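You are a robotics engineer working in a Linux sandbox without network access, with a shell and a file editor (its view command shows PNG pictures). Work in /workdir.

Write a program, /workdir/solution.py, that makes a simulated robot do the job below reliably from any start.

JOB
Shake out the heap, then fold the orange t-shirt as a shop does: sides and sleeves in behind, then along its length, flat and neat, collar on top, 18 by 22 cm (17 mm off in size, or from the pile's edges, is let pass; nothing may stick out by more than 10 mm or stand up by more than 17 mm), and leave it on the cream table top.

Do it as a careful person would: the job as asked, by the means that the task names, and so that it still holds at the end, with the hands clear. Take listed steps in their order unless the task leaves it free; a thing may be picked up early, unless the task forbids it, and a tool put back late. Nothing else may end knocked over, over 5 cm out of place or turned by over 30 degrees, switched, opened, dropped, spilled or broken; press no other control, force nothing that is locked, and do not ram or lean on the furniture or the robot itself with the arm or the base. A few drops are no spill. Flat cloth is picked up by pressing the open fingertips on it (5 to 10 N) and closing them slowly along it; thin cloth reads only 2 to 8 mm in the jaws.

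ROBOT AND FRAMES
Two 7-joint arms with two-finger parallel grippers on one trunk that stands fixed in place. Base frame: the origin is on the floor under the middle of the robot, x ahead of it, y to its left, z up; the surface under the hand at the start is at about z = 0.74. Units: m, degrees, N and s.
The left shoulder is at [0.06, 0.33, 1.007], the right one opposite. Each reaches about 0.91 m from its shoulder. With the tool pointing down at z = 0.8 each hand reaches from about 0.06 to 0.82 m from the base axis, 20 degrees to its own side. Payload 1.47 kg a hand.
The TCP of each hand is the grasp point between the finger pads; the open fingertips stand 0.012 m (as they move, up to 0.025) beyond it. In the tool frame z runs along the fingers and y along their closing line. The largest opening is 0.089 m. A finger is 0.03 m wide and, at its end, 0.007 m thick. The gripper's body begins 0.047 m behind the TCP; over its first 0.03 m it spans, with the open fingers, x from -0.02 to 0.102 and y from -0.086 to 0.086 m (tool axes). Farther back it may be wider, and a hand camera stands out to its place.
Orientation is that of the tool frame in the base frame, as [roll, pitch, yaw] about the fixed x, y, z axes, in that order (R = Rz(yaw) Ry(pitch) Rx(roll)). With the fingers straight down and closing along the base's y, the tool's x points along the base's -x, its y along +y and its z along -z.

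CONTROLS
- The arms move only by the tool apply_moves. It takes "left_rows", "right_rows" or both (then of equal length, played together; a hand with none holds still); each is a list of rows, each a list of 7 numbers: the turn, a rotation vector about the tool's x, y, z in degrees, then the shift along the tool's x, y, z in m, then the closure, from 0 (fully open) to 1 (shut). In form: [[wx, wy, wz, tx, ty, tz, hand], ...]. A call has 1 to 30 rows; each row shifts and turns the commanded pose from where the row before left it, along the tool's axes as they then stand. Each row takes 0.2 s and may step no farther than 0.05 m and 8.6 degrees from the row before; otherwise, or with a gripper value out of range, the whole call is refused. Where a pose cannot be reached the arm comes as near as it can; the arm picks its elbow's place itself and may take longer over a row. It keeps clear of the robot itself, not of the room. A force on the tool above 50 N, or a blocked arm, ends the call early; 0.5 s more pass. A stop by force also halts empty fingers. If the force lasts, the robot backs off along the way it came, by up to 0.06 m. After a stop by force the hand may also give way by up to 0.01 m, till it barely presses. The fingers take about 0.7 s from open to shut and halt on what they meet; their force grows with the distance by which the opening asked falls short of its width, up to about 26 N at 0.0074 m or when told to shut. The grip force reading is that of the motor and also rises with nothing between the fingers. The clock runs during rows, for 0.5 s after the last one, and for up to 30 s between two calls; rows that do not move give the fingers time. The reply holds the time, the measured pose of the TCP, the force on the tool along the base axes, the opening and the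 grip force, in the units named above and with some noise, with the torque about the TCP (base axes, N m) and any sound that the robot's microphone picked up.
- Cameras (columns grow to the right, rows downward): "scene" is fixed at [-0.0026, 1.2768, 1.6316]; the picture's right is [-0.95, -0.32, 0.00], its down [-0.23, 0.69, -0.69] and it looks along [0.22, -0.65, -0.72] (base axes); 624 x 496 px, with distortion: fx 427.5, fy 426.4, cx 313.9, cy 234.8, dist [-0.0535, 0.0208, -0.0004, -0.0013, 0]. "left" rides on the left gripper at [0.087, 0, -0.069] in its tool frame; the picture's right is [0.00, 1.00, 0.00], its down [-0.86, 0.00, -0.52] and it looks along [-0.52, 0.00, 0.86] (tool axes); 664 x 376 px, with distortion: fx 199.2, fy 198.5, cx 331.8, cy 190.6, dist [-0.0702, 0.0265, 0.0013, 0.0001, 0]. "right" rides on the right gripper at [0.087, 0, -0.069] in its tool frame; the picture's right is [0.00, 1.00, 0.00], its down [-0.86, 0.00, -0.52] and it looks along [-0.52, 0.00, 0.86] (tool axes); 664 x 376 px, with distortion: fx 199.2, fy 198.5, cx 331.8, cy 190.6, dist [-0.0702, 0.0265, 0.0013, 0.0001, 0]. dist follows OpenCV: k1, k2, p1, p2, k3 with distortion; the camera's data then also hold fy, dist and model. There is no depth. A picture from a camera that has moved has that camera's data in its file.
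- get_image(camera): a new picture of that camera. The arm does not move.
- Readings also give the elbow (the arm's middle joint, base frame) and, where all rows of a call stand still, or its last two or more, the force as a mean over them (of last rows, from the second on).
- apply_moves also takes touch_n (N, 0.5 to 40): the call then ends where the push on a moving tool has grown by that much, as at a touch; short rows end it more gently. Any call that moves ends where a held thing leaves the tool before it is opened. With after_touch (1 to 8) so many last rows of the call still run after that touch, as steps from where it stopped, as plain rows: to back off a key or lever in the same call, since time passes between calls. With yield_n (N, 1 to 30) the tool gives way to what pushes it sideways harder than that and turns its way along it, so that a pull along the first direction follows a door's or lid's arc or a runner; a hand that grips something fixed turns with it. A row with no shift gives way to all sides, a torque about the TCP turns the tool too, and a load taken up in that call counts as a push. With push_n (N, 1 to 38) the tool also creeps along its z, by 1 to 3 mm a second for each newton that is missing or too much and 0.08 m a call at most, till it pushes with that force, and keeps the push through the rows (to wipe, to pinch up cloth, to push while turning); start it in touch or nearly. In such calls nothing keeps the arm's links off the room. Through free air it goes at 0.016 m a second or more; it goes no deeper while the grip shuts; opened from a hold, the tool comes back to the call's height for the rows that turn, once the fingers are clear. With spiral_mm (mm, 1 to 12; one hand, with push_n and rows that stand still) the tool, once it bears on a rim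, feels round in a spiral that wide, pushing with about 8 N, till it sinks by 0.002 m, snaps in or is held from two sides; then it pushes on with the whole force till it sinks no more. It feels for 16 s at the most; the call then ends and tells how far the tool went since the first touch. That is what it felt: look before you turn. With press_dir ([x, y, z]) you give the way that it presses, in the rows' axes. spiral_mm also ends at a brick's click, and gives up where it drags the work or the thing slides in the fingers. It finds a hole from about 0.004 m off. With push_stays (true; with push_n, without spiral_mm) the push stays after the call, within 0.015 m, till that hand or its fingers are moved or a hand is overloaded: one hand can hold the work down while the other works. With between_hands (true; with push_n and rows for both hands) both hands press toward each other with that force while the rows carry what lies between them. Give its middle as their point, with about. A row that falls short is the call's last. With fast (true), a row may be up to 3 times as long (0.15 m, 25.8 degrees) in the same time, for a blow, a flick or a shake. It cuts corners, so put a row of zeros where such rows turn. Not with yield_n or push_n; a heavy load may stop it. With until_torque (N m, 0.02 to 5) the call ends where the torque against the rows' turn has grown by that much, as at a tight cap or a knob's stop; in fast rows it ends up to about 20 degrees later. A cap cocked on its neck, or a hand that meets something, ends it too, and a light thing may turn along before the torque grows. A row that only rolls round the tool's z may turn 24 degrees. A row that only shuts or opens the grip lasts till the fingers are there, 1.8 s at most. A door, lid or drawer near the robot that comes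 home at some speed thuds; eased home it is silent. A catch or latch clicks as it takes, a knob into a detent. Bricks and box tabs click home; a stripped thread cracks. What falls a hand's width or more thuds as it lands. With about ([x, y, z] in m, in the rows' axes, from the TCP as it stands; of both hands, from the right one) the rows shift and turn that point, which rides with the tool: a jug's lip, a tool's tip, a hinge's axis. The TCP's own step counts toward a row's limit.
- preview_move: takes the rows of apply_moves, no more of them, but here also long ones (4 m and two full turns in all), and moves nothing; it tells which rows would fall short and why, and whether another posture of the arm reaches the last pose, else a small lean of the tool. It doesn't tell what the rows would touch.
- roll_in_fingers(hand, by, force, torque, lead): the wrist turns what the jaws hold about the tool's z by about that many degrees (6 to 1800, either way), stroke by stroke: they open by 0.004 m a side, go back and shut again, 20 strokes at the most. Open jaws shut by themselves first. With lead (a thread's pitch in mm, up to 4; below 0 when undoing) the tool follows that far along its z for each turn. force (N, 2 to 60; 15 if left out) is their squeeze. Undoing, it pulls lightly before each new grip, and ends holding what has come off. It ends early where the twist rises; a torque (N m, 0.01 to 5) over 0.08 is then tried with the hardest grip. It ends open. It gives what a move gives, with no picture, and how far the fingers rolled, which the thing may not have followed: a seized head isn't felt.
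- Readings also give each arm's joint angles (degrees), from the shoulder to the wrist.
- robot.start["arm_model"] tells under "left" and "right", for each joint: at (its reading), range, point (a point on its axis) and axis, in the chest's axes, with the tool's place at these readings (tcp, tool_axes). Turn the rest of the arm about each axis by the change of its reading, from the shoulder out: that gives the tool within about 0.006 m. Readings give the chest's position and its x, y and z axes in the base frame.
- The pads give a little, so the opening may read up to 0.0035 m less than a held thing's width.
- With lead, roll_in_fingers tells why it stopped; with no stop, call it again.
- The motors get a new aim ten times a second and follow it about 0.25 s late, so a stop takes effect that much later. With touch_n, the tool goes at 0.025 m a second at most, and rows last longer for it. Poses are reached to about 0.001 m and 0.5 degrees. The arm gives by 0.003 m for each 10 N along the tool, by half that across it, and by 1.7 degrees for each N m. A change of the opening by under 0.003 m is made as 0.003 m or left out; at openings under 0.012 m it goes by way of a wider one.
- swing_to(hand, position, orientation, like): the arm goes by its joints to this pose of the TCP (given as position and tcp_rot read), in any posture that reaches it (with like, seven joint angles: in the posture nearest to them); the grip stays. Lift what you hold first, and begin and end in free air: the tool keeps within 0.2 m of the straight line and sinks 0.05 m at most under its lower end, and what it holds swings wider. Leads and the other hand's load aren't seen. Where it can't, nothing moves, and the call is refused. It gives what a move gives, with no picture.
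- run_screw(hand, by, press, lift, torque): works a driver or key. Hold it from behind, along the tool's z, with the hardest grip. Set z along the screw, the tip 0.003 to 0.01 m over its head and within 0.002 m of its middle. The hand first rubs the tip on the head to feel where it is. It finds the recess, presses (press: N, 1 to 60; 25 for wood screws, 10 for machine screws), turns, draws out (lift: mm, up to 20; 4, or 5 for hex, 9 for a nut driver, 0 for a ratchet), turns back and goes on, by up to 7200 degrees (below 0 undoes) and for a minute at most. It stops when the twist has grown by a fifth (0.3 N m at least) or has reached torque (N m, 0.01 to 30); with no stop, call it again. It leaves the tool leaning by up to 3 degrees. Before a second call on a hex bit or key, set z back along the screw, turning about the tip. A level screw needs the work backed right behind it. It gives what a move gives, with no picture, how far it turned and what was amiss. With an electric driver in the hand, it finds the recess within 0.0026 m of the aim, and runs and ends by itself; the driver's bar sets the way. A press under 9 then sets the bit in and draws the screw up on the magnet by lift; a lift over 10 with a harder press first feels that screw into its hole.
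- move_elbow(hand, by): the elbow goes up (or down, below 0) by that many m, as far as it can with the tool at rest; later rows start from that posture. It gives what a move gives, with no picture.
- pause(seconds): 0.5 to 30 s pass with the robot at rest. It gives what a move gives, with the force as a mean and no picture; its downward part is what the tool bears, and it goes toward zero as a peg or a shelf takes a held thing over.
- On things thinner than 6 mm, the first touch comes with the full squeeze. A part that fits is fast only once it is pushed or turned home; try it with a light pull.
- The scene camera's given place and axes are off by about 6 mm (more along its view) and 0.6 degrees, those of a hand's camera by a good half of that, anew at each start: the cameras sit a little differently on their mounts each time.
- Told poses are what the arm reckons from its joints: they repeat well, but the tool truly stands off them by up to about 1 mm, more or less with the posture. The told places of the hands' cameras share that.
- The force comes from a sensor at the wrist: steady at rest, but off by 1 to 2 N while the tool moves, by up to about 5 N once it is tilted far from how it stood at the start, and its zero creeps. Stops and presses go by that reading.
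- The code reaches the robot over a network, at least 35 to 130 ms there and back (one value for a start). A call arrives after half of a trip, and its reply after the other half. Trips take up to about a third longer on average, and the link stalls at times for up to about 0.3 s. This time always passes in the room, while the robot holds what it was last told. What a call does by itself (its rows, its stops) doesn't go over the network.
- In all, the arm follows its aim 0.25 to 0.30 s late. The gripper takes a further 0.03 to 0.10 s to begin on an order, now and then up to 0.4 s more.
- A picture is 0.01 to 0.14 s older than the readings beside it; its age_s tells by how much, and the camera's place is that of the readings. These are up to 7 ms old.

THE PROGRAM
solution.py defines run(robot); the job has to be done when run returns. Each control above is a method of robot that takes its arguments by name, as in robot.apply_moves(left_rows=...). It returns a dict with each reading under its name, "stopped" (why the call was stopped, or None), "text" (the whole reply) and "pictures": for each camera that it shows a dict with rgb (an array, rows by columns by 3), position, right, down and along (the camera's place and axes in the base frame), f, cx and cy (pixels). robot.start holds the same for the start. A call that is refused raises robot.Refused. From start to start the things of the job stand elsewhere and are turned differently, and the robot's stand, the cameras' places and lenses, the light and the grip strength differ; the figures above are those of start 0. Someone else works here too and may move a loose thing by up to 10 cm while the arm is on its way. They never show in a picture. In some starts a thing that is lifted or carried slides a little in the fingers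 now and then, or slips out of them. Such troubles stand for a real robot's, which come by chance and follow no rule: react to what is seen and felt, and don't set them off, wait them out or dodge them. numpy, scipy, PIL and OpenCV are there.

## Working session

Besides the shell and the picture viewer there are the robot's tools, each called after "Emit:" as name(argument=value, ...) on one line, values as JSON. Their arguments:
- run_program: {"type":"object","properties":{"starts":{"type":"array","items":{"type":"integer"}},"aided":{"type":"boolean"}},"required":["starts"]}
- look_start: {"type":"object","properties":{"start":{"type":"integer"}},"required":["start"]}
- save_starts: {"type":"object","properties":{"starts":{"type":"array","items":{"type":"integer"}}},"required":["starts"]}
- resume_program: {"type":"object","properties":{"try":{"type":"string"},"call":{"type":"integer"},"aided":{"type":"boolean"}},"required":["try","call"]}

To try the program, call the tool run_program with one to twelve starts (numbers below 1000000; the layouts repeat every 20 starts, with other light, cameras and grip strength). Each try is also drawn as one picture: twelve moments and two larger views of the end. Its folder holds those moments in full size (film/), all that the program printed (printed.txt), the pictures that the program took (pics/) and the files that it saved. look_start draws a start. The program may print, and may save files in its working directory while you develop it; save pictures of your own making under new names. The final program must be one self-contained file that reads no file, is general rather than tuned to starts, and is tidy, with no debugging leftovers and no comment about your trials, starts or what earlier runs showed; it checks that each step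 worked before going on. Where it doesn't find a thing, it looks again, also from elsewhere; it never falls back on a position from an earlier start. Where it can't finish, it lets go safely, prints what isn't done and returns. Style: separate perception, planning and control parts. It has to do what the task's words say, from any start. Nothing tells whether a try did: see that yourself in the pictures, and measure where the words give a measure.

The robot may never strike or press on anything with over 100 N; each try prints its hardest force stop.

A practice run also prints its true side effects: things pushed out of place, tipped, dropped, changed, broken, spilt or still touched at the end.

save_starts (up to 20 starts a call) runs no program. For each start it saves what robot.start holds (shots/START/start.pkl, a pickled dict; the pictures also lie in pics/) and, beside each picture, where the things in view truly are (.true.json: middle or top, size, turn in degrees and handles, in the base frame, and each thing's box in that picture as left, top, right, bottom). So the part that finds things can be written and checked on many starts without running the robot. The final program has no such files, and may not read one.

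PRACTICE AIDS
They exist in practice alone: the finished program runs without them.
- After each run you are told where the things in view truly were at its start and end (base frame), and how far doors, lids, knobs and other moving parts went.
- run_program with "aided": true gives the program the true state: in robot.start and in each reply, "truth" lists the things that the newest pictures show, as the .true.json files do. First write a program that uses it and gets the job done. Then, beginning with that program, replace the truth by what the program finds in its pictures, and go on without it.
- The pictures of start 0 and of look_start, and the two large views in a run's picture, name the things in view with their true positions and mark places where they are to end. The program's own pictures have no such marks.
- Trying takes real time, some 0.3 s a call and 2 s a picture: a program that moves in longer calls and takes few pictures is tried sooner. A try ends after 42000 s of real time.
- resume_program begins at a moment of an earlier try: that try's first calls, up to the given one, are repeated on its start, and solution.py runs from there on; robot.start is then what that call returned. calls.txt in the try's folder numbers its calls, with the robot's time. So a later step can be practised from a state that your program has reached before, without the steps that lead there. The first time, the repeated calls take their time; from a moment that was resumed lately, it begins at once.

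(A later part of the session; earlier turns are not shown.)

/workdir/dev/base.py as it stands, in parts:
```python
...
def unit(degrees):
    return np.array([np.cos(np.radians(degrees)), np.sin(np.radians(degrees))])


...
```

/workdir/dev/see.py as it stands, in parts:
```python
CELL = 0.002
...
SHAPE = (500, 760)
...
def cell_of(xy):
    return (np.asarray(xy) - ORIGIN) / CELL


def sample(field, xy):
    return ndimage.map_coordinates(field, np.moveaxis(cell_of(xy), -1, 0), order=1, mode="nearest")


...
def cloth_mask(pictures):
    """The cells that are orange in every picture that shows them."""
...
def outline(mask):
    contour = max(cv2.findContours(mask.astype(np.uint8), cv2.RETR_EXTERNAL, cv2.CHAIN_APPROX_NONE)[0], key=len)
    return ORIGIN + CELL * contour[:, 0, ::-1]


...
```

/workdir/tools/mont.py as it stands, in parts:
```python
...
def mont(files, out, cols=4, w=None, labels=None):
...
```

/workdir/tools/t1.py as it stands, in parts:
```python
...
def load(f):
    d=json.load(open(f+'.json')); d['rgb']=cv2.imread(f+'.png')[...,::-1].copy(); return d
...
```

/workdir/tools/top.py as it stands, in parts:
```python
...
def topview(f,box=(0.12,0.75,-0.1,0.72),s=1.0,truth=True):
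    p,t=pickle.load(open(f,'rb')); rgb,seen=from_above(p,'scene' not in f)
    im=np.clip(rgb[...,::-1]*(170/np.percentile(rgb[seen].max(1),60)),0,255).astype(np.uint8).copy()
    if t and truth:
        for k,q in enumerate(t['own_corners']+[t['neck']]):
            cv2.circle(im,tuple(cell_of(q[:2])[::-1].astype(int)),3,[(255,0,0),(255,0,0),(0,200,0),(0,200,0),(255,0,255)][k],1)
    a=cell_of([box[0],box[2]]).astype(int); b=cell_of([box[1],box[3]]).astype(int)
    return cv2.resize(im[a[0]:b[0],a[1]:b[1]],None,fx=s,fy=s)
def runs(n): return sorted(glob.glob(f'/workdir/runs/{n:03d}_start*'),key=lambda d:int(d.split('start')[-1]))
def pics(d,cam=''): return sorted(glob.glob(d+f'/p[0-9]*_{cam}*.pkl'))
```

```bash
cd /workdir; cat dev/see.py dev/spy.py dev/exp4.py; cat tools/top.py tools/mont.py tools/build.sh
```

```text
CELL = 0.002
ORIGIN = np.array([0.05, -0.35])
SHAPE = (500, 760)
GRID = np.stack(np.meshgrid(*(ORIGIN[k] + CELL * np.arange(SHAPE[k]) for k in (0, 1)), indexing="ij"), -1)


def cell_of(xy):
    return (np.asarray(xy) - ORIGIN) / CELL


def sample(field, xy):
    return ndimage.map_coordinates(field, np.moveaxis(cell_of(xy), -1, 0), order=1, mode="nearest")


def project(picture, points):
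    """Pixel columns and rows of base frame points; -1 for those far outside the view."""
    axes = np.array([picture[k] for k in ("right", "down", "along")], np.float32)
    x, y, depth = np.moveaxis((points - np.array(picture["position"])).astype(np.float32) @ axes.T, -1, 0)
    x, y = x / np.maximum(depth, 1e-3), y / np.maximum(depth, 1e-3)
    x, y = np.clip(x, -3, 3), np.clip(y, -3, 3)
    k1, k2, p1, p2, k3 = picture.get("dist", np.zeros(5))
    r2 = x * x + y * y
    radial = 1 + r2 * (k1 + r2 * (k2 + r2 * k3))
    u = picture["cx"] + picture["f"] * (x * radial + 2 * p1 * x * y + p2 * (r2 + 2 * x * x))
    v = picture["cy"] + picture.get("fy", picture["f"]) * (y * radial + p1 * (r2 + 2 * y * y) + 2 * p2 * x * y)
    ahead = (depth > 0.02) & (r2 < 6)
    return np.where(ahead, u, -1).astype(np.float32), np.where(ahead, v, -1).astype(np.float32)


def from_above(picture, on_hand=True, height=0.003):
    """The picture laid onto the table's plane, and which cells of it the camera sees."""
    rgb = np.asarray(picture["rgb"], np.float32)
    u, v = project(picture, np.dstack([GRID, np.full(SHAPE, TABLE_Z + height)]))
    seen = (u > 1) & (v > 1) & (u < rgb.shape[1] - 2) & (v < rgb.shape[0] - 2)
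    if on_hand:
        side, low = np.abs(u - picture["cx"]) / picture["f"], (v - picture["cy"]) / picture["f"]
        seen &= (low < 0.08) | ((side < 0.28) & (low < 0.55)) | ((side > 0.72) & (low < 0.36))
    return cv2.remap(rgb, u, v, cv2.INTER_LINEAR), seen


def redness(rgb):
    return (rgb[..., 0] - rgb[..., 1]) / (rgb[..., 0] + rgb[..., 1] + 10)


def largest(mask):
    labels, count = ndimage.label(mask)
    return labels == 1 + np.argmax(np.bincount(labels.ravel())[1:]) if count else mask


def cloth_mask(pictures):
    """The cells that are orange in every picture that shows them."""
    orange, other = np.zeros(SHAPE, bool), np.zeros(SHAPE, bool)
    for picture in pictures:
        rgb, seen = from_above(picture)
        red = redness(cv2.GaussianBlur(rgb, (0, 0), 0.7)) > 0.17
        orange |= seen & red
        other |= seen & ~red
    mask = orange & ~other & (GRID[..., 0] > 0.19) & (GRID[..., 0] < 0.97)
    return ndimage.binary_fill_holes(largest(ndimage.binary_opening(mask, iterations=1)))


def outline(mask):
    contour = max(cv2.findContours(mask.astype(np.uint8), cv2.RETR_EXTERNAL, cv2.CHAIN_APPROX_NONE)[0], key=len)
    return ORIGIN + CELL * contour[:, 0, ::-1]


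def tips(mask, radius=0.05):
    """Points where the outline sticks out, each with the way into the cloth and how much cloth surrounds it."""
    rim, cells = outline(mask), GRID[mask][::3]
    near = np.linalg.norm(rim[:, None] - cells, axis=2) < radius
    cover = ndimage.gaussian_filter1d(near.sum(1) * 3 * CELL ** 2 / (np.pi * radius ** 2), 2, mode="wrap")
    peaks = np.flatnonzero((cover == ndimage.minimum_filter1d(cover, 25, mode="wrap")) & (cover < 0.42))
    return [(rim[k], direction(cells[near[k]].mean(0) - rim[k]), cover[k]) for k in peaks]


import os, sys, time, pickle, json
class Spy:
    """Development only: logs calls, truth and pictures."""
    def __init__(s, robot, limit=1e9):
        s.robot, s.start, s.Refused, s.t0, s.limit = robot, robot.start, robot.Refused, time.time(), limit
        s.log = open('log.txt', 'w', buffering=1); s.clock = robot.start['clock']; s.n = 0; s.truth = None
        s.keep(robot.start)
    def keep(s, r):
        for t in r.get('truth') or []:
            if 'shirt' in t['name']: s.truth = t
    def say(s, *a): print(*a, file=s.log)
    def __getattr__(s, name):
        def call(**kw):
            if time.time()-s.t0 > s.limit: raise TimeoutError
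            t = time.time(); r = getattr(s.robot, name)(**kw); s.n += 1; s.keep(r)
            if name == 'get_image':
                pickle.dump((r['pictures'][kw['camera']], s.truth if r.get('truth') else None), open(f"p{s.n:03d}_{kw['camera']}.pkl", 'wb'))
                s.say(f"{s.n} pic {kw['camera']}", *([s.truth['own_corners'], s.truth['neck'], s.truth['top_z'], s.truth['lies_open']] if r.get('truth') and s.truth else []))
            elif 'clock' in r:
                hs = [h for h in HANDS if h+'_rows' in kw or kw.get('hand') == h]
                s.say(f"{s.n} {name[:5]} {len(kw.get(hs[0]+'_rows', [])) if hs else ''}r {time.time()-t:.0f}/{r['clock']-s.clock:.1f} t{r['clock']}",
                      *[f"{h[0]}{np.round(r[h+'_position'],3).tolist()} F{r[h+'_force']} w{r[h+'_width']*1000:.1f}" for h in hs], (r['stopped'] or '')[:70],
                      *[l[:160] for l in r['text'].split('\n') if not l.startswith(('left', 'right', 'clock', 'chest', 'truth', 'pictures', 'stopped'))])
                s.clock = r['clock']; s.last = r
            return r
        return call
def start_number():
    return int(os.getcwd().split('start')[-1].split('_')[0])


def look(a, hand, centre, facing, height=0.45):
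    f = wrist_facing(hand, centre, facing)
    a.motion(True).to(**{hand: dict(xy=np.asarray(centre)-0.07*unit(f)+0.03*unit(f), z=TABLE_Z+height-0.08, facing=f, lean=10*unit(f), width=OPEN)}).run()
    return a.picture(hand)

def hover(a, spots, w):
    m = a.motion(True)
    m.to(**{h: dict(xy=p, z=TABLE_Z+0.16, facing=wrist_facing(h, p, f), lean=(0, 0), width=w) for h, (p, f) in spots.items()})
    return m.run()

def pinch(a, spots, w):
    hover(a, spots, w)
    a.motion().all(spots, z=TABLE_Z+fingertip(w)+0.005).run()
    m = a.motion().all(spots, rows=2)
    for k in range(4): m.all(spots, turn=0.7*(-1)**k, width=w*(3-k)/4)
    m.all(spots, turn=0.7).all(spots, turn=-0.7).run(push_n=7)
    return all(a.width(h) > 0.0015 for h in spots)

def grip_at(h, tip, inward, mode):
    if mode == 'tan': return tip+0.018*inward, heading(-inward)
    f = min((heading(inward)+90, heading(inward)-90), key=lambda f: abs(wrist_facing(h, tip, f)-bearing(h, tip)-(-80 if h == 'right' else 80)))
    return tip+0.012*inward, f

def shake(a, hands, kind, way=(1, 0)):
    if kind == 'none': return
    v = np.array([0, 0, -0.1]) if kind == 'vert' else np.array([*way, 0])*0.12
    m = a.motion(True)
    for k in range(2): m.all(hands, by=v).all(hands).all(hands, by=-v).all(hands)
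    m.run()

def release(m, hands, away):
    m.all(hands, by=(0, 0, 0.002), width=0.045, rows=1).all(hands, turn=0.7).all(hands, turn=-0.7)
    m.to(**{h: dict(by=(*(0.03*away[h]), 0.05)) for h in hands}).all(hands, by=(0, 0, 0.07))

PARK = dict(left=dict(xy=(0.35, 0.72), z=1.05, lean=(0, 0), width=OPEN), right=dict(xy=(0.3, -0.25), z=1.05, lean=(0, 0), width=OPEN))

def strip(a, spy, P, tip, inward):
    ok = pinch(a, dict(left=grip_at('left', tip, inward, P['mode'])), P['w'])
    m = a.motion().to(left=dict(z=1.0)).to(left=dict(xy=(0.42, 0.2), z=1.3, facing=a.aim['left'].facing*0.6+36)).run()
    a.picture('scene'); shake(a, ['left'], P['shake']); a.picture('scene')
    a.motion().to(left=dict(xy=(0.40, 0.08), z=1.3)).to(left=dict(xy=(0.40, 0.60), z=0.80, lean=(0, 0), facing=90)).to(left=dict(xy=(0.40, 0.64), z=0.785), rows=2).run()
    a.picture('scene')
    mask = cloth_mask([look(a, 'right', (0.40, 0.22), -10, 0.40)])
    far = max(tips(mask), key=lambda t: length(t[0]-a.aim['left'].xy))
    spy.say('far tip', far, length(far[0]-a.aim['left'].xy))
    return far

def spread(a, spy, P, span):
    hands = HANDS
    a.motion().all(hands, by=(0, 0, 0.12)).to(left=dict(xy=(0.42, 0.05+span), z=1.2, facing=P['lf']), right=dict(xy=(0.42, 0.05), z=1.2, facing=P['rf'])).run()
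    a.motion().to(left=dict(by=(0, 0.2, 0))).run(touch_n=2.0)
    spy.say('span', length(a.aim['left'].xy-a.aim['right'].xy))
    a.motion().to(left=dict(by=(0, -0.012, 0))).run()
    a.picture('scene'); shake(a, hands, P['shake2']); a.picture('scene')
    m = a.motion().all(hands, by=(0.22, 0, -0.02), lean=(20, 0)).all(hands, by=(-0.39, 0, -0.385), lean=(0, 0)).all(hands, by=(-0.025, 0, -0.02))
    release(m, hands, dict(left=np.array([0, 1]), right=np.array([0, -1])))
    m.run()
    a.motion(True).to(right=PARK['right']).run()
    pics = [look(a, 'left', (0.42, 0.3), 0, 0.5)]; a.picture('scene')
    return cloth_mask(pics)

def body(spy, P):
    a = Arms(spy)
    c = GRID[cloth_mask([spy.start['pictures']['left']])].mean(0)
    a.motion(True).to(right=dict(PARK['right'], facing=-10)).run()
    pics = [look(a, 'left', c+d, 90, 0.36) for d in (np.array([-0.1, 0]), np.array([0.06, 0]))]
    mask = cloth_mask(pics)
    tip, inward, cover = min(tips(mask), key=lambda t: t[2]); spy.say('tips', tips(mask))
    tip, inward, _ = strip(a, spy, P, tip, inward)
    if P['twice']:
        m = a.motion(); release(m, ['left'], dict(left=np.array([0, 1]))); m.run()
        a.motion(True).to(right=PARK['right']).run()
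        tip, inward, _ = strip(a, spy, P, tip, inward)
    pinch(a, dict(right=grip_at('right', tip, inward, P['mode'])), P['w'])
    P['lf'], P['rf'] = a.aim['left'].facing, a.aim['right'].facing
    mask = spread(a, spy, P, length(a.aim['left'].xy-a.aim['right'].xy)-0.01)
    oc = np.array(spy.truth['own_corners'])[:, :2]; c = GRID[mask].mean(0)
    pair = oc[:2] if oc[2:, 0].max() < 0.32 else oc[2:]
    pair = sorted(pair, key=lambda p: length(p-SHOULDER['right'][:2]))
    spy.say('pair', pair)
    if length(pair[0]-pair[1]) < 0.2 or length(pair[0]-SHOULDER['right'][:2]) > 0.76: return
    spots = {h: grip_at(h, p, direction(direction(c-p)+direction(q-p)), 'tan') for h, p, q in (('right', *pair), ('left', *pair[::-1]))}
    hover(a, dict(left=spots['left']), P['w'])
    pinch(a, spots, P['w'])
    P['lf'], P['rf'] = 90, -90
    spread(a, spy, P, length(a.aim['left'].xy-a.aim['right'].xy)-0.01)

def params(no):
    k = STARTS.index(no)
    return dict(mode=('tan', 'rad')[k % 2], w=0.05, shake=('vert', 'horiz', 'none')[k % 3], shake2=('horiz', 'vert')[k//2 % 2], twice=k >= 6)
STARTS = [0, 2, 3, 5, 8, 1, 9, 4, 6, 10, 7, 12]
def run(robot):
    spy = Spy(robot, 75*60); P = params(start_number()); spy.say(P)
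    try: body(spy, P)
    except TimeoutError: spy.say('timeout')
import sys,glob,pickle; sys.path[:0]=['/workdir','/workdir/tools']
import numpy as np, cv2
exec(open('/workdir/dev/base.py').read()); exec(open('/workdir/dev/see.py').read())
from mont import mont
def topview(f,box=(0.12,0.75,-0.1,0.72),s=1.0,truth=True):
    p,t=pickle.load(open(f,'rb')); rgb,seen=from_above(p,'scene' not in f)
    im=np.clip(rgb[...,::-1]*(170/np.percentile(rgb[seen].max(1),60)),0,255).astype(np.uint8).copy()
    if t and truth:
        for k,q in enumerate(t['own_corners']+[t['neck']]):
            cv2.circle(im,tuple(cell_of(q[:2])[::-1].astype(int)),3,[(255,0,0),(255,0,0),(0,200,0),(0,200,0),(255,0,255)][k],1)
    a=cell_of([box[0],box[2]]).astype(int); b=cell_of([box[1],box[3]]).astype(int)
    return cv2.resize(im[a[0]:b[0],a[1]:b[1]],None,fx=s,fy=s)
def runs(n): return sorted(glob.glob(f'/workdir/runs/{n:03d}_start*'),key=lambda d:int(d.split('start')[-1]))
def pics(d,cam=''): return sorted(glob.glob(d+f'/p[0-9]*_{cam}*.pkl'))
import sys, cv2, numpy as np
def mont(files, out, cols=4, w=None, labels=None):
    ims=[cv2.imread(f) if isinstance(f,str) else f for f in files]
    if w: ims=[cv2.resize(i,(w,int(i.shape[0]*w/i.shape[1])),interpolation=cv2.INTER_AREA) for i in ims]
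    H=max(i.shape[0] for i in ims); W=max(i.shape[1] for i in ims)
    rows=(len(ims)+cols-1)//cols
    o=np.zeros((rows*H,cols*W,3),np.uint8)
    for k,i in enumerate(ims):
        i=i.copy()
        if labels: cv2.putText(i,str(labels[k]),(4,16),0,0.5,(0,255,255),1)
        o[k//cols*H:k//cols*H+i.shape[0],k%cols*W:k%cols*W+i.shape[1]]=i
    cv2.imwrite(out,o)
if __name__=="__main__":
    mont(sys.argv[4:],sys.argv[1],int(sys.argv[2]),int(sys.argv[3]) or None,[f.split('/')[-1] for f in sys.argv[4:]])
#!/bin/bash
cd /workdir; cat "$@" > solution.py; echo "BUILT = $(date +%s)" >> solution.py; python3 -m py_compile solution.py && echo built
```

```bash
cd /workdir; cat shots/0/pics/*left*.true.json | head -80; ls shots/0 shots/0/pics; cat runs/006_start1/log.txt | cut -c1-220; cat tools/fake.py
```

```text
{"time_s": 0.0, "things": [{"name": "cream table top", "top": [0.597, 0.428, 0.74], "size": [1.19, 0.79], "yaw": 90.0}, {"name": "orange t-shirt", "centre": [0.59, 0.447, 0.772], "corners": [[0.489, 0.498, 0.744], [0.637, 0.33, 0.748], [0.688, 0.403, 0.742], [0.519, 0.547, 0.744]], "top_z": 0.851, "own_corners": [[0.511, 0.443, 0.741], [0.583, 0.451, 0.741], [0.639, 0.349, 0.741], [0.535, 0.524, 0.741]], "lies_open": 0.2, "neck": [0.674, 0.425, 0.745], "box": [265, 154, 367, 251]}, {"name": "shallow tiffin tin", "centre": [0.487, -0.272, 0.763], "size": [0.105, 0.105, 0.046], "yaw": 90.0, "tilt": 0, "foot_top_z": [0.74, 0.786], "box": [-227, 113, -71, 193]}, {"name": "shallow tiffin tin", "centre": [0.632, -0.272, 0.763], "size": [0.105, 0.105, 0.046], "yaw": 90.0, "tilt": 0, "foot_top_z": [0.74, 0.786], "box": [-154, 199, 24, 261]}]}shots/0:
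pics
start.pkl

shots/0/pics:
000_left.json
000_left.png
000_left.true.json
000_right.json
000_right.png
000_right.true.json
000_scene.json
000_scene.png
000_scene.true.json
{'mode': 'rad', 'w': 0.05, 'shake': 'none', 'shake2': 'horiz', 'twice': False}
1 apply 10r 7/2.7 t2.7 r[0.299, -0.25, 1.05] F[-0.2, -0.2, -0.1] w88.9 
2 apply 5r 4/1.6 t4.3 l[0.509, 0.31, 1.02] F[-0.8, 0.4, 0.1] w88.9 
3 pic left [[0.511, 0.343, 0.741], [0.583, 0.351, 0.741], [0.639, 0.249, 0.741], [0.535, 0.424, 0.741]] [0.674, 0.325, 0.745] 0.851 0.2
4 apply 2r 3/1.1 t5.4 l[0.67, 0.311, 1.021] F[0.7, 0.8, 0.8] w88.9 
5 pic left [[0.511, 0.343, 0.741], [0.583, 0.351, 0.741], [0.639, 0.249, 0.741], [0.535, 0.424, 0.741]] [0.674, 0.325, 0.745] 0.851 0.2
tips [(array([0.494, 0.34 ]), array([0.93107179, 0.36483601]), np.float64(0.3727178690215347)), (array([0.576, 0.25 ]), array([0.30763865, 0.95150327]), np.float64(0.3694640596148375)), (array([0.64 , 0.232]), array([-0.
6 apply 5r 5/1.8 t7.2 l[0.639, 0.244, 0.898] F[0.0, 0.0, -0.9] w49.7 
7 apply 3r 15/1.2 t8.4 l[0.64, 0.244, 0.769] F[0.0, 0.0, 0.4] w49.7 
8 apply 8r 101/2.2 t10.6 l[0.64, 0.245, 0.768] F[-0.2, 0.9, 6.6] w2.3 
9 apply 15r 189/4.3 t14.9 l[0.423, 0.201, 1.296] F[-0.3, -0.3, -0.5] w2.3 
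10 pic scene [[0.398, 0.204, 0.802], [0.476, 0.2, 0.956], [0.431, 0.191, 1.269], [0.485, 0.19, 0.813]] [0.365, 0.155, 1.034] 1.286 0.1
11 pic scene [[0.392, 0.203, 0.803], [0.472, 0.201, 0.956], [0.431, 0.191, 1.269], [0.477, 0.192, 0.812]] [0.36, 0.161, 1.034] 1.286 0.1
12 apply 22r 271/6.1 t21.0 l[0.396, 0.639, 0.786] F[-0.2, -0.4, 0.2] w2.3 
13 pic scene [[0.376, 0.225, 0.742], [0.476, 0.359, 0.764], [0.408, 0.64, 0.763], [0.487, 0.224, 0.754]] [0.34, 0.415, 0.758] 0.783 0.37
14 apply 4r 121/2.5 t23.5 r[0.361, 0.227, 1.061] F[-0.2, 0.1, -0.1] w88.9 
15 pic right [[0.376, 0.225, 0.742], [0.476, 0.359, 0.764], [0.407, 0.64, 0.763], [0.487, 0.224, 0.754]] [0.34, 0.415, 0.758] 0.783 0.37
far tip (array([0.502, 0.222]), array([-0.33593689,  0.9418845 ]), np.float64(0.19078004225616269)) 0.4301417557038609
16 apply 2r 60/1.3 t24.8 r[0.495, 0.234, 0.903] F[0.0, 0.1, 1.4] w49.9 
17 apply 4r 80/1.4 t26.2 r[0.499, 0.232, 0.767] F[0.9, -0.1, 2.7] w50.4 
18 apply 8r 154/2.2 t28.4 r[0.497, 0.234, 0.77] F[-1.3, 0.4, 8.1] w6.8 
19 apply 12r 186/2.9 t31.3 l[0.42, 0.457, 1.199] F[-0.3, -0.5, -0.5] w2.3 r[0.42, 0.052, 1.196] F[0.0, 0.0, -1.1] w3.6 
20 apply 5r 137/3.1 t34.4 l[0.421, 0.508, 1.2] F[-0.4, -2.5, -0.4] w2.3 stopped in row 2 (left hand): the force on the tool changed by as much
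span 0.45670109480928545
21 apply 1r 27/0.7 t35.1 l[0.421, 0.497, 1.201] F[-0.3, -1.2, -0.5] w2.3 
22 pic scene [[0.423, 0.15, 0.869], [0.411, 0.449, 0.881], [0.431, 0.496, 1.177], [0.41, 0.051, 1.191]] [0.373, 0.277, 1.082] 1.191 0.2
23 apply 8r 170/4.9 t40.0 l[0.42, 0.496, 1.2] F[-0.3, -1.2, -0.2] w2.3 r[0.419, 0.052, 1.196] F[0.0, 0.5, -0.3] w3.9 
24 pic scene [[0.411, 0.149, 0.868], [0.392, 0.449, 0.881], [0.431, 0.495, 1.176], [0.41, 0.05, 1.189]] [0.383, 0.277, 1.075] 1.191 0.2
25 apply 26r 237/6.7 t46.7 l[0.224, 0.527, 0.897] F[-0.4, 0.3, 0.0] w44.7 r[0.225, 0.023, 0.893] F[0.0, 0.0, 0.1] w45.2 
26 apply 3r 22/1.3 t48.0 r[0.299, -0.251, 1.05] F[0.2, -0.4, -0.1] w88.4 
27 apply 5r 6/1.7 t49.7 l[0.38, 0.301, 1.16] F[-0.2, 0.0, -0.1] w88.4 
28 pic left [[0.485, 0.138, 0.752], [0.476, 0.446, 0.743], [0.176, 0.511, 0.676], [0.183, 0.05, 0.694]] [0.191, 0.284, 0.609] 0.755 0.69
29 pic scene [[0.485, 0.138, 0.752], [0.476, 0.446, 0.743], [0.176, 0.511, 0.676], [0.183, 0.05, 0.694]] [0.191, 0.284, 0.609] 0.755 0.69
pair [array([0.485, 0.138]), array([0.476, 0.446])]
30 apply 4r 7/2.4 t52.1 l[0.471, 0.428, 0.9] F[-0.2, 0.0, -0.1] w49.9 
31 apply 5r 7/2.1 t54.2 l[0.47, 0.429, 0.9] F[-0.5, 0.0, 0.0] w49.9 r[0.478, 0.155, 0.899] F[-0.1, 0.1, 0.1] w50.4 
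32 apply 3r 31/2.0 t56.2 l[0.469, 0.429, 0.767] F[-0.3, -0.1, -0.1] w49.9 r[0.479, 0.154, 0.768] F[0.1, -0.2, 0.2] w50.4 
33 apply 8r 73/2.1 t58.3 l[0.472, 0.429, 0.767] F[-1.4, 0.1, 6.5] w3.1 r[0.478, 0.156, 0.768] F[-1.4, -1.2, 7.6] w3.6 
34 apply 11r 109/2.8 t61.1 l[0.418, 0.316, 1.196] F[-0.3, 0.5, -0.5] w3.1 r[0.421, 0.049, 1.194] F[0.5, -0.1, -0.6] w3.6 
35 apply 5r 66/2.0 t63.1 l[0.419, 0.339, 1.196] F[-0.3, -1.5, -0.5] w3.1 stopped in row 1 (left hand): the force on the tool changed by as much
span 0.29040833321376985
36 apply 1r 27/0.7 t63.8 l[0.419, 0.328, 1.196] F[-0.4, -0.7, -0.5] w3.1 
37 pic scene [[0.421, 0.031, 1.177], [0.419, 0.346, 1.178], [0.401, 0.362, 0.835], [0.46, 0.024, 0.842]] [0.424, 0.187, 0.772] 1.189 0.12
38 apply 8r 139/4.0 t67.8 l[0.419, 0.327, 1.197] F[-0.4, -0.4, -0.1] w3.1 r[0.421, 0.049, 1.194] F[0.1, -0.5, -0.3] w3.6 
39 pic scene [[0.426, 0.033, 1.175], [0.419, 0.345, 1.178], [0.475, 0.363, 0.84], [0.502, 0.133, 0.853]] [0.483, 0.18, 0.778] 1.19 0.18
40 apply 26r 191/6.1 t73.9 l[0.248, 0.329, 0.79] F[-0.3, -0.6, -0.4] w3.1 r[0.227, 0.049, 0.769] F[0.4, 0.6, 1.3] w3.6 
41 apply 4r 51/1.6 t75.5 r[0.299, -0.25, 1.05] F[-0.7, 0.4, 0.8] w88.9 
42 apply 5r 29/1.6 t77.1 l[0.38, 0.3, 1.16] F[-0.1, 0.2, -0.1] w88.9 
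43 pic left [[0.221, 0.039, 0.762], [0.261, 0.339, 0.765], [0.496, 0.401, 0.747], [0.547, 0.029, 0.761]] [0.62, 0.182, 0.742] 0.769 0.87
44 pic scene [[0.221, 0.039, 0.762], [0.261, 0.339, 0.765], [0.496, 0.401, 0.747], [0.547, 0.029, 0.761]] [0.62, 0.182, 0.742] 0.769 0.87
"""Dry run without physics: checks row limits and reach."""
import sys, pickle, json, numpy as np, os
sys.path.insert(0,'/workdir/tools'); import kin
from scipy.spatial.transform import Rotation as Rot
class Fake:
    class Refused(Exception): pass
    def __init__(s,no,truth=None,ik=True):
        s.start=pickle.load(open(f'/workdir/shots/{no}/start.pkl','rb')); s.ik=ik
        s.start['truth']=json.load(open(f'/workdir/shots/{no}/pics/000_scene.true.json'))['things']
        s.cur=dict(s.start); s.q={h:np.array(s.start[h+'_joint angles']) for h in ('left','right')}; s.truth=truth
    def apply_moves(s,fast=False,**kw):
        s.cur=dict(s.cur); k=3 if fast else 1
        for h in ('left','right'):
            rows=kw.get(h+'_rows')
            if not rows: continue
            assert 1<=len(rows)<=30; n=len(rows)
            p=np.array(s.cur[h+'_position']); r=Rot.from_euler('xyz',s.cur[h+'_tcp_rot'],degrees=True)
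            for i,row in enumerate(rows):
                assert np.linalg.norm(row[:3])<=8.6*k and np.linalg.norm(row[3:6])<=0.05*k and 0<=row[6]<=1,row
                p=p+r.apply(row[3:6]); r=r*Rot.from_rotvec(row[:3],degrees=True)
                if s.ik and (i%2==0 or i==n-1):
                    s.q[h],e,a=kin.ik(h,p,r.as_matrix(),s.q[h])
                    if e>0.002 or a>1: print('   !! reach',h,i,p.round(3),round(e,3),round(a,1),s.q[h].round())
            s.cur[h+'_position']=[round(float(v),4) for v in p]; s.cur[h+'_tcp_rot']=list(r.as_euler('xyz',degrees=True)); s.cur[h+'_width']=round(max(0.004,0.089*(1-row[6])),4)
            s.cur[h+'_joint angles']=list(s.q[h].round(1))
        s.cur['clock']=round(s.cur['clock']+0.2*n+0.6,1); s.cur['pictures']={}; s.cur['text']=''
        return s.cur
    def pause(s,seconds): return s.cur
    def get_image(s,camera):
        d=dict(s.cur); d['pictures']={c:s.start['pictures']['left'] for c in ('left','right','scene')}
        if s.truth: d['truth']=[s.truth]
        return d
```

```bash
cd /workdir; cat > tmp/v.py <<'E'
exec(open('/workdir/tools/top.py').read())
ims=[];lab=[]
for d in runs(6):
    for f in pics(d,'left')[2:]:
        ims.append(topview(f,s=0.8)); lab.append(d.split('start')[-1]+' '+f.split('/')[-1][:4])
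mont(ims,'tmp/m.png',6,None,lab)
E
python3 tmp/v.py
```

```text
(no output)
```

View /workdir/tmp/m.png

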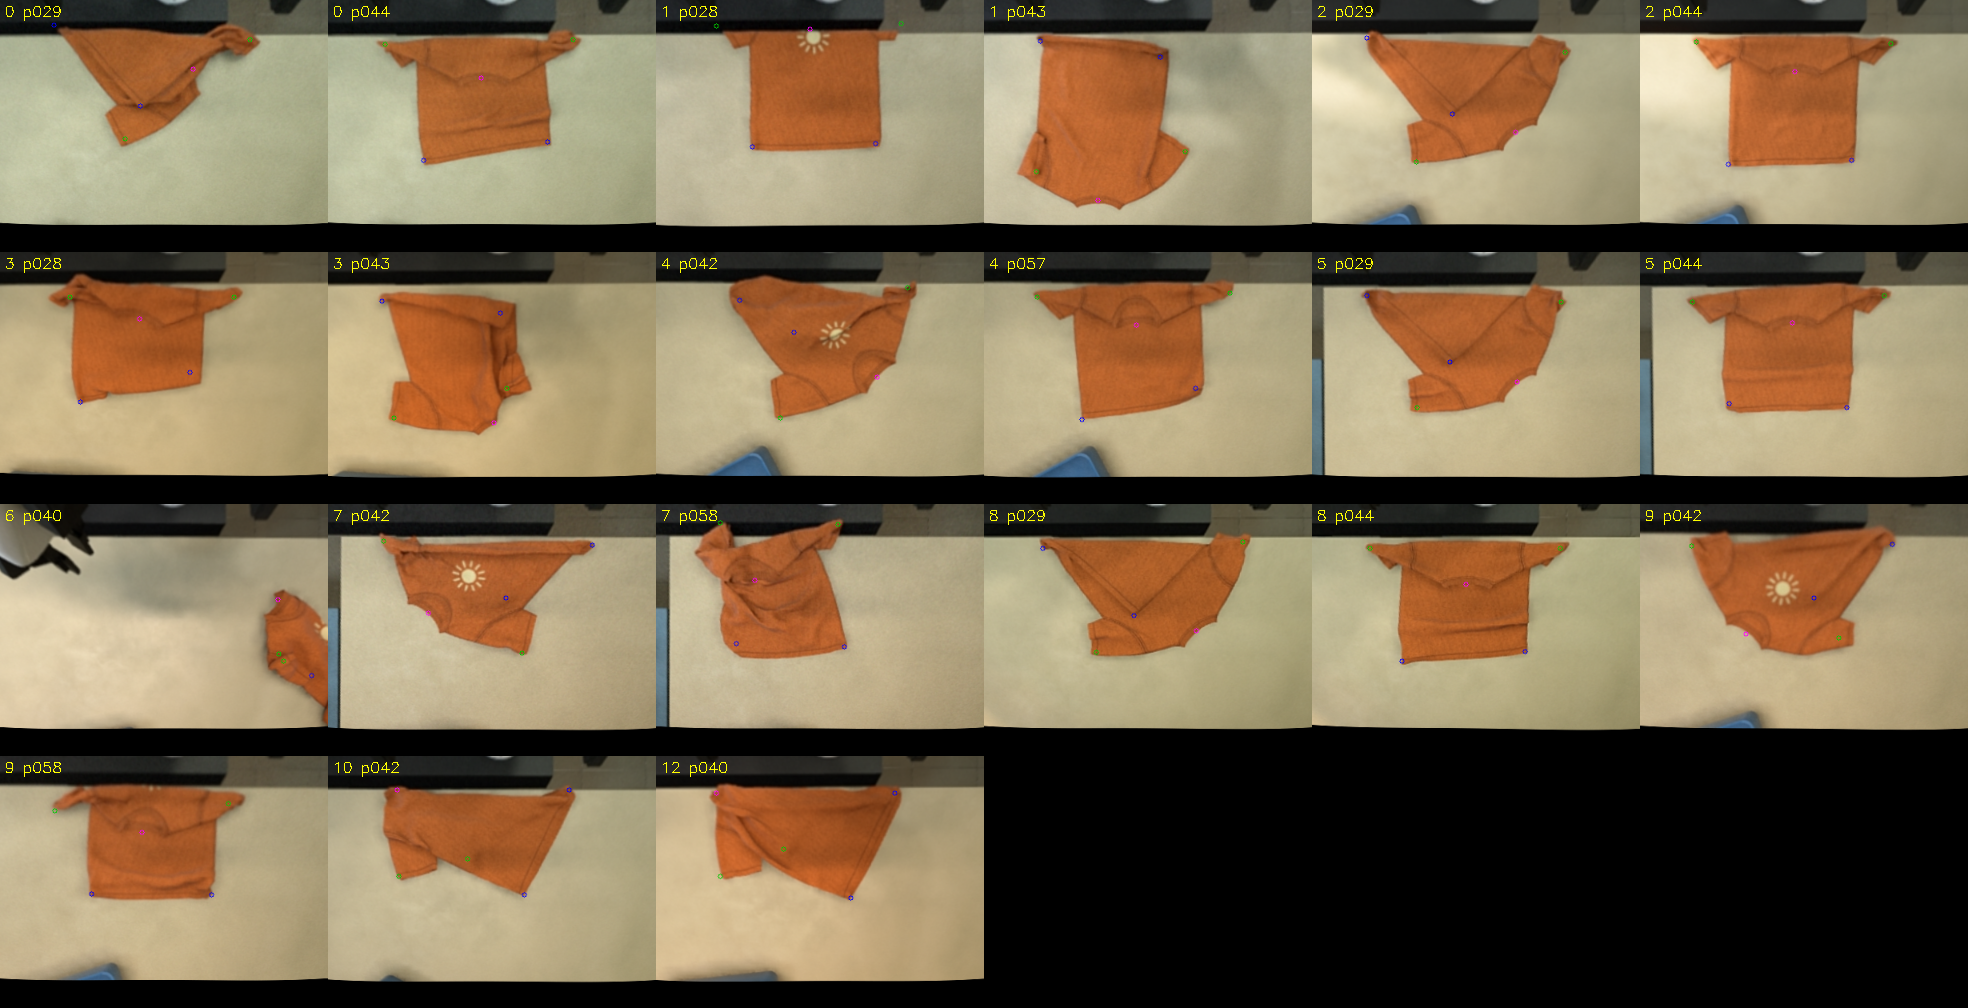

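View /workdir/start0/pics/000_scene.png

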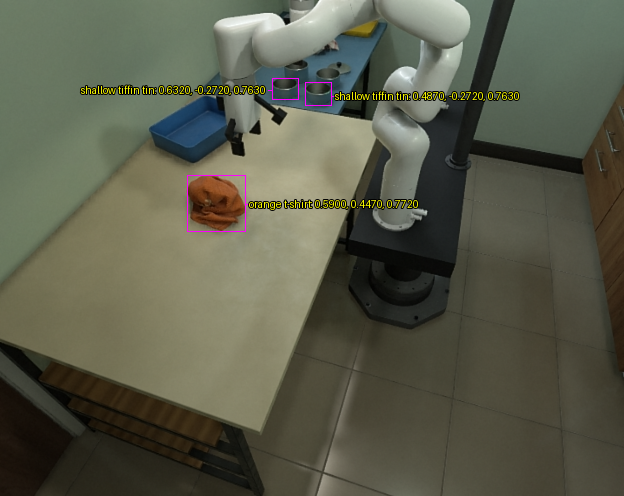

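```bash
cd /workdir; which gcc cc g++ clang tcc rustc go; python3 -c "import numba" ; cat tools/kin.py; python3 - <<'E'
import json,glob
for n in range(20):
    th={}
    for f in glob.glob(f'shots/{n}/pics/*.true.json'):
        for t in json.load(open(f))['things']: th[t['name']]=t
    print(n,[(k,v.get('top') or v.get('centre'),v.get('yaw')) for k,v in th.items() if 'tiffin' not in k and 'shirt' not in k])
E
```

```text
import numpy as np, pickle
from scipy.spatial.transform import Rotation as Rot
from scipy.optimize import least_squares
S=pickle.load(open('/workdir/shots/0/start.pkl','rb'))
def fk(h,q):
    m=S['arm_model'][h]; R=np.eye(3); t=np.zeros(3); pts=[]
    for a,p,ax,qq in zip(m['at'],m['point'],m['axis'],q):
        p=np.array(p); ax=np.array(ax)/np.linalg.norm(ax)
        pts.append(R@p+t+[0,0,1.007])
        r=Rot.from_rotvec(ax*np.radians(qq-a)).as_matrix()
        t=R@(p-r@p)+t; R=R@r
    return R@np.array(m['tcp'])+t+[0,0,1.007], R@np.array(m['tool_axes']).T, pts
def ik(h,p,R,q0=None):
    m=S['arm_model'][h]; rg=np.array(m['range']); q0=np.array(m['at'] if q0 is None else q0,float)
    def f(q):
        a,b,_=fk(h,q); return np.r_[(a-p)*100,Rot.from_matrix(b.T@R).as_rotvec()*30,(q-q0)*1e-4]
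    r=least_squares(f,np.clip(q0,rg[:,0]+1e-3,rg[:,1]-1e-3),bounds=(rg[:,0],rg[:,1]),max_nfev=60)
    return r.x,np.linalg.norm(r.fun[:3])/100,np.degrees(np.linalg.norm(r.fun[3:6])/30)
if __name__=='__main__':
    for h in ('left','right'):
        P,R,pts=fk(h,S['arm_model'][h]['at']); print(h,P,[round(np.linalg.norm(pts[i]-pts[j]),4) for i,j in ((0,3),(3,4))], R.T@(P-pts[4]))
    sh=np.array([0.06,-0.33])
    for z in (0.76,0.9,1.05,1.2,1.3):
        for tilt in (-20,0,15,30,45,60,90):
            ok=[]
            q=None
            for r in list(np.arange(0.5,0.1,-0.02))+[None]+list(np.arange(0.5,0.95,0.01)):
                if r is None: q=None; continue
                R=(Rot.from_euler('z',40,degrees=True)*Rot.from_euler('y',-tilt,degrees=True)*Rot.from_euler('z',-90,degrees=True)*Rot.from_euler('xyz',[180,0,180],degrees=True)).as_matrix()
                q,e,a=ik('right',np.r_[sh+r*np.array([np.cos(.698),np.sin(.698)]),z],R,q)
                if e<1e-3 and a<0.5: ok.append(r)
            print(z,tilt,(round(min(ok),2),round(max(ok),2)) if ok else None)
0 [('cream table top', [0.597, 0.428, 0.74], 90.0)]
1 [('cream table top', [0.597, 0.328, 0.74], 90.0)]
2 [('cream table top', [0.597, 0.378, 0.74], 90.0), ('laundry tub', [0.77, 0.052, 0.775], -69.0)]
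3 [('cream table top', [0.597, 0.428, 0.74], 90.0), ('laundry tub', [0.774, 0.056, 0.775], -95.0)]
4 [('cream table top', [0.597, 0.478, 0.74], 90.0), ('laundry tub', [0.758, 0.093, 0.775], -62.0)]
5 [('cream table top', [0.597, 0.528, 0.74], 90.0)]
6 [('cream table top', [0.597, 0.428, 0.74], 90.0), ('laundry tub', [0.806, 0.121, 0.775], -78.0)]
7 [('cream table top', [0.597, 0.528, 0.74], 90.0), ('laundry tub', [0.806, 0.137, 0.775], -83.0)]
8 [('cream table top', [0.597, 0.428, 0.74], 90.0)]
9 [('cream table top', [0.597, 0.428, 0.74], 90.0), ('laundry tub', [0.777, 0.083, 0.775], -72.0)]
10 [('cream table top', [0.597, 0.428, 0.74], 90.0)]
11 [('cream table top', [0.597, 0.428, 0.74], 90.0), ('laundry tub', [0.777, 0.064, 0.775], -90.0)]
12 [('cream table top', [0.597, 0.428, 0.74], 90.0), ('laundry tub', [0.777, 0.066, 0.775], -84.0)]
13 [('cream table top', [0.597, 0.378, 0.74], 90.0), ('laundry tub', [0.753, -0.017, 0.775], -103.0)]
14 [('cream table top', [0.597, 0.428, 0.74], 90.0), ('laundry tub', [0.853, 0.056, 0.775], -79.0)]
15 [('cream table top', [0.597, 0.428, 0.74], 90.0), ('laundry tub', [0.786, 0.097, 0.775], -73.0)]
16 [('cream table top', [0.597, 0.428, 0.74], 90.0)]
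17 [('cream table top', [0.597, 0.478, 0.74], 90.0)]
18 [('cream table top', [0.597, 0.378, 0.74], 90.0)]
19 [('cream table top', [0.597, 0.428, 0.74], 90.0), ('laundry tub', [0.78, 0.113, 0.775], -98.0)]which: no gcc in (/usr/local/sbin:/usr/local/bin:/usr/sbin:/usr/bin:/sbin:/bin)
which: no cc in (/usr/local/sbin:/usr/local/bin:/usr/sbin:/usr/bin:/sbin:/bin)
which: no g++ in (/usr/local/sbin:/usr/local/bin:/usr/sbin:/usr/bin:/sbin:/bin)
which: no clang in (/usr/local/sbin:/usr/local/bin:/usr/sbin:/usr/bin:/sbin:/bin)
which: no tcc in (/usr/local/sbin:/usr/local/bin:/usr/sbin:/usr/bin:/sbin:/bin)
which: no rustc in (/usr/local/sbin:/usr/local/bin:/usr/sbin:/usr/bin:/sbin:/bin)
which: no go in (/usr/local/sbin:/usr/local/bin:/usr/sbin:/usr/bin:/sbin:/bin)
Traceback (most recent call last):
  File "<string>", line 1, in <module>
    import numba
ModuleNotFoundError: No module named 'numba'
```

```bash
cd /workdir; cat > tmp/v.py <<'E'
exec(open('/workdir/tools/top.py').read())
ims=[]
for f in ['runs/006_start1/p043_left.pkl','runs/006_start2/p044_left.pkl','runs/006_start2/p029_left.pkl']:
    box=(0.16,0.68,-0.06,0.56); im=topview(f,box,s=2.2)
    for x in np.arange(0.2,0.68,0.1): cv2.line(im,(0,int((x-box[0])/CELL*2.2)),(12,int((x-box[0])/CELL*2.2)),(255,255,255))
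    for y in np.arange(0,0.56,0.1): cv2.line(im,(int((y-box[2])/CELL*2.2),im.shape[0]-12),(int((y-box[2])/CELL*2.2),im.shape[0]),(0,0,0))
    ims.append(im)
mont(ims,'tmp/m.png',3)
E
python3 tmp/v.py; ls runs/006_start1 runs/006_start1/film; head -50 runs/006_start1/calls.txt | cut -c1-120 | tail -22
```

```text
runs/006_start1:
calls.txt
film
film.png
log.txt
p003_left.pkl
p005_left.pkl
p010_scene.pkl
p011_scene.pkl
p013_scene.pkl
p015_right.pkl
p022_scene.pkl
p024_scene.pkl
p028_left.pkl
p029_scene.pkl
p037_scene.pkl
p039_scene.pkl
p043_left.pkl
p044_scene.pkl
pics
printed.txt
solution.py

runs/006_start1/film:
00_0s.png
01_11s.png
02_15s.png
03_21s.png
04_26s.png
05_35s.png
06_40s.png
07_50s.png
08_63s.png
09_68s.png
10_74s.png
11_77s.png
23 40.0 s apply_moves
24 40.1 s get_image
25 46.7 s apply_moves
26 48.0 s apply_moves
27 49.7 s apply_moves
28 49.8 s get_image
29 49.8 s get_image
30 52.1 s apply_moves
31 54.2 s apply_moves
32 56.2 s apply_moves
33 58.3 s apply_moves
34 61.1 s apply_moves
35 63.1 s apply_moves
36 63.8 s apply_moves
37 63.9 s get_image
38 67.8 s apply_moves
39 67.8 s get_image
40 73.9 s apply_moves
41 75.5 s apply_moves
42 77.1 s apply_moves
43 77.2 s get_image
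44 77.2 s get_image
```

View /workdir/tmp/m.png

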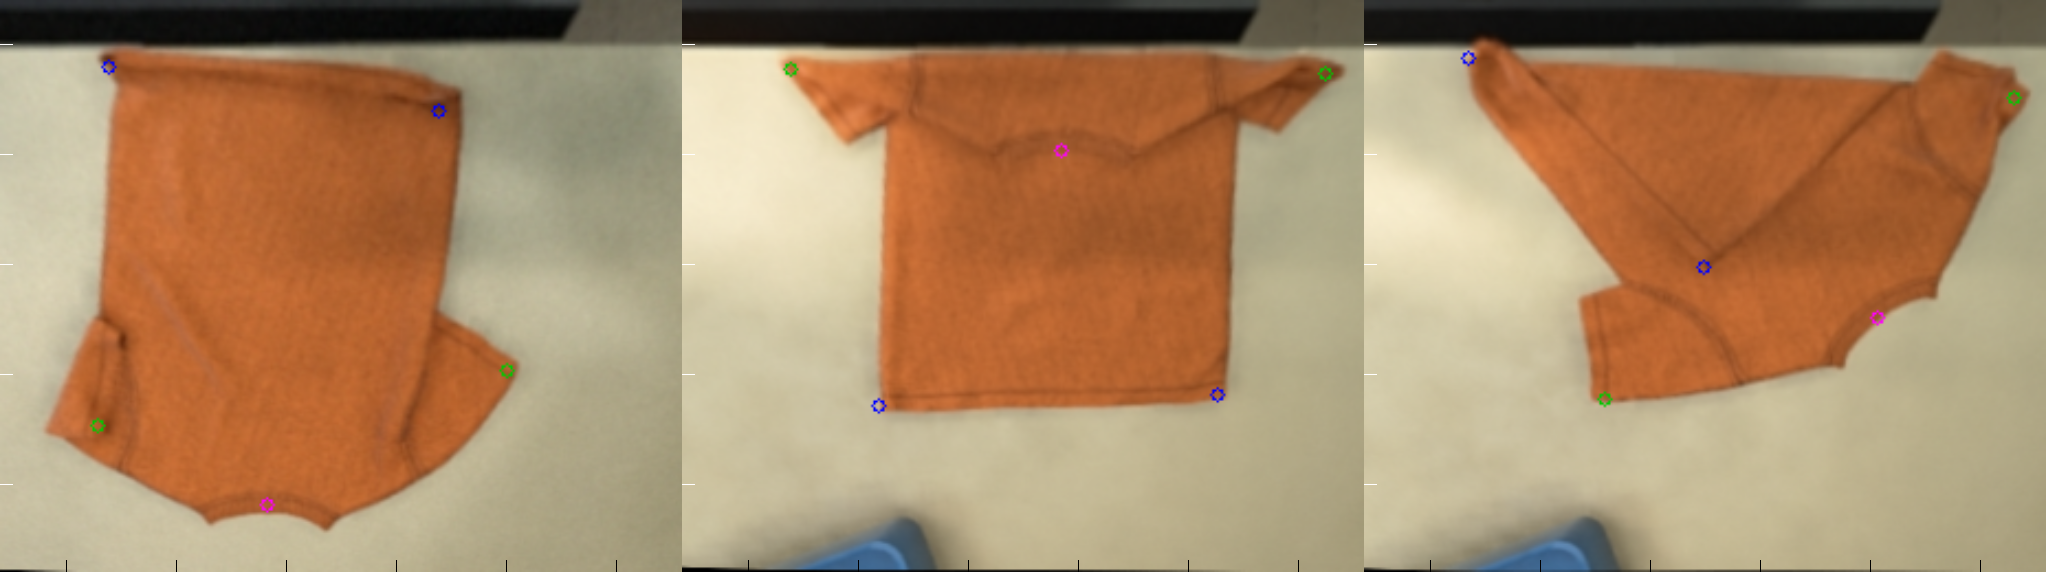

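```bash
cd /workdir; cp dev/base.py dev/base_v1.py; cp dev/see.py dev/see_v1.py; cat > dev/fit.py <<'E'


# The flat shirt's half outline, as (along from the hem, across from the middle line).
HEM, ARMPIT, CUFF, SLEEVE = (0.0, 0.156), (0.255, 0.157), (0.237, 0.206), (0.320, 0.250)
HALF = np.array([HEM, ARMPIT, CUFF, SLEEVE, (0.388, 0.136), (0.430, 0.054), (0.417, 0.028)])
PATTERN = np.vstack([HALF * [1, -1], HALF[::-1]])


def resampled(polygon, spacing):
    closed = np.vstack([polygon, polygon[:1]])
    run = np.r_[0, np.cumsum(np.linalg.norm(np.diff(closed, axis=0), axis=1))]
    marks = np.linspace(0, run[-1], max(int(run[-1] / spacing), 8), endpoint=False)
    return np.column_stack([np.interp(marks, run, closed[:, k]) for k in (0, 1)])


def signed_distance(mask):
    """Distance from the mask's outline, below zero inside."""
    return CELL * np.where(mask, 0.5 - ndimage.distance_transform_edt(mask), ndimage.distance_transform_edt(~mask) - 0.5)


def filled(polygon):
    mask = np.zeros(SHAPE, np.uint8)
    cv2.fillPoly(mask, [np.round(cell_of(polygon)[:, ::-1] * 16).astype(np.int32)], 1, shift=4)
    return mask > 0


@dataclass(frozen=True)
class Frame:
    """Where the shirt lies: the middle of its hem, and the heading from there to the collar."""
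    origin: np.ndarray
    angle: float

    @property
    def axes(self):
        return np.array([unit(self.angle), unit(self.angle + 90)])

    def place(self, points):
        return self.origin + np.asarray(points) @ self.axes

    def local(self, points):
        return (np.asarray(points) - self.origin) @ self.axes.T


def fit_pattern(mask, pattern=PATTERN):
    """The frame in which the most of the pattern's outline runs along the cloth's."""
    distance = signed_distance(mask)
    model, rim = (resampled(p, 0.01) @ [1, 1j] for p in (pattern, outline(mask)))
    chord = lambda z, k: np.exp(1j * np.angle(np.roll(z, -k) - np.roll(z, k)))
    turns = (chord(rim, 4)[:, None] / chord(model, 4)[::3]).ravel()
    shifts = (rim[:, None] - turns.reshape(len(rim), -1) * model[::3]).ravel()
    inward = 0.008j * chord(model, 1)

    def misses(turn, shift, offset=0):
        z = np.multiply.outer(turn, model + offset) + np.asarray(shift)[..., None]
        return sample(distance, np.stack([z.real, z.imag], -1))

    def score(turn, shift, slack):
        miss = misses(turn, shift)
        facing = np.clip((miss - misses(turn, shift, inward)) / 0.008, 0, 1)
        return (facing * np.exp(-(miss / slack) ** 2) - 0.5 * np.clip(-miss / 0.03 - 0.3, 0, 1)).mean(-1)

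    fits = [optimize.least_squares(lambda p: misses(np.exp(1j * p[2]), p[0] + 1j * p[1]),
                                   [shifts[k].real, shifts[k].imag, np.angle(turns[k])],
                                   loss="arctan", f_scale=0.008, max_nfev=30).x
            for k in np.argsort(-score(turns, shifts, 0.012))[:20]]
    scores = [score(np.exp(1j * p[2]), p[0] + 1j * p[1], 0.008) for p in fits]
    best = fits[int(np.argmax(scores))]
    return Frame(best[:2], float(np.degrees(best[2]))), max(scores)
E
cat > tmp/v.py <<'E'
exec(open('/workdir/tools/top.py').read()); exec(open('/workdir/dev/fit.py').read())
import time
ims=[];lab=[]
box=(0.12,0.75,-0.1,0.72)
for d in runs(6):
    for f in pics(d,'left')[2:]:
        p,t=pickle.load(open(f,'rb')); m=cloth_mask([p]); t0=time.time(); fr,s=fit_pattern(m); dt=time.time()-t0
        im=topview(f,s=1.0)
        q=(cell_of(fr.place(PATTERN))-cell_of([box[0],box[2]]))[:,::-1]
        cv2.polylines(im,[q.astype(np.int32)],True,(255,255,0),1)
        ims.append(im); lab.append(d.split('start')[-1]+' '+f.split('/')[-1][:4]+f' {s:.2f} {dt:.1f}s')
mont(ims,'tmp/m.png',6,320,lab)
o=outline(m); print(cv2.contourArea(o.astype(np.float32),True), cv2.contourArea(PATTERN.astype(np.float32),True))
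E
python3 tmp/v.py
```

```text
0.09442999897494789 0.14429100500160463
```

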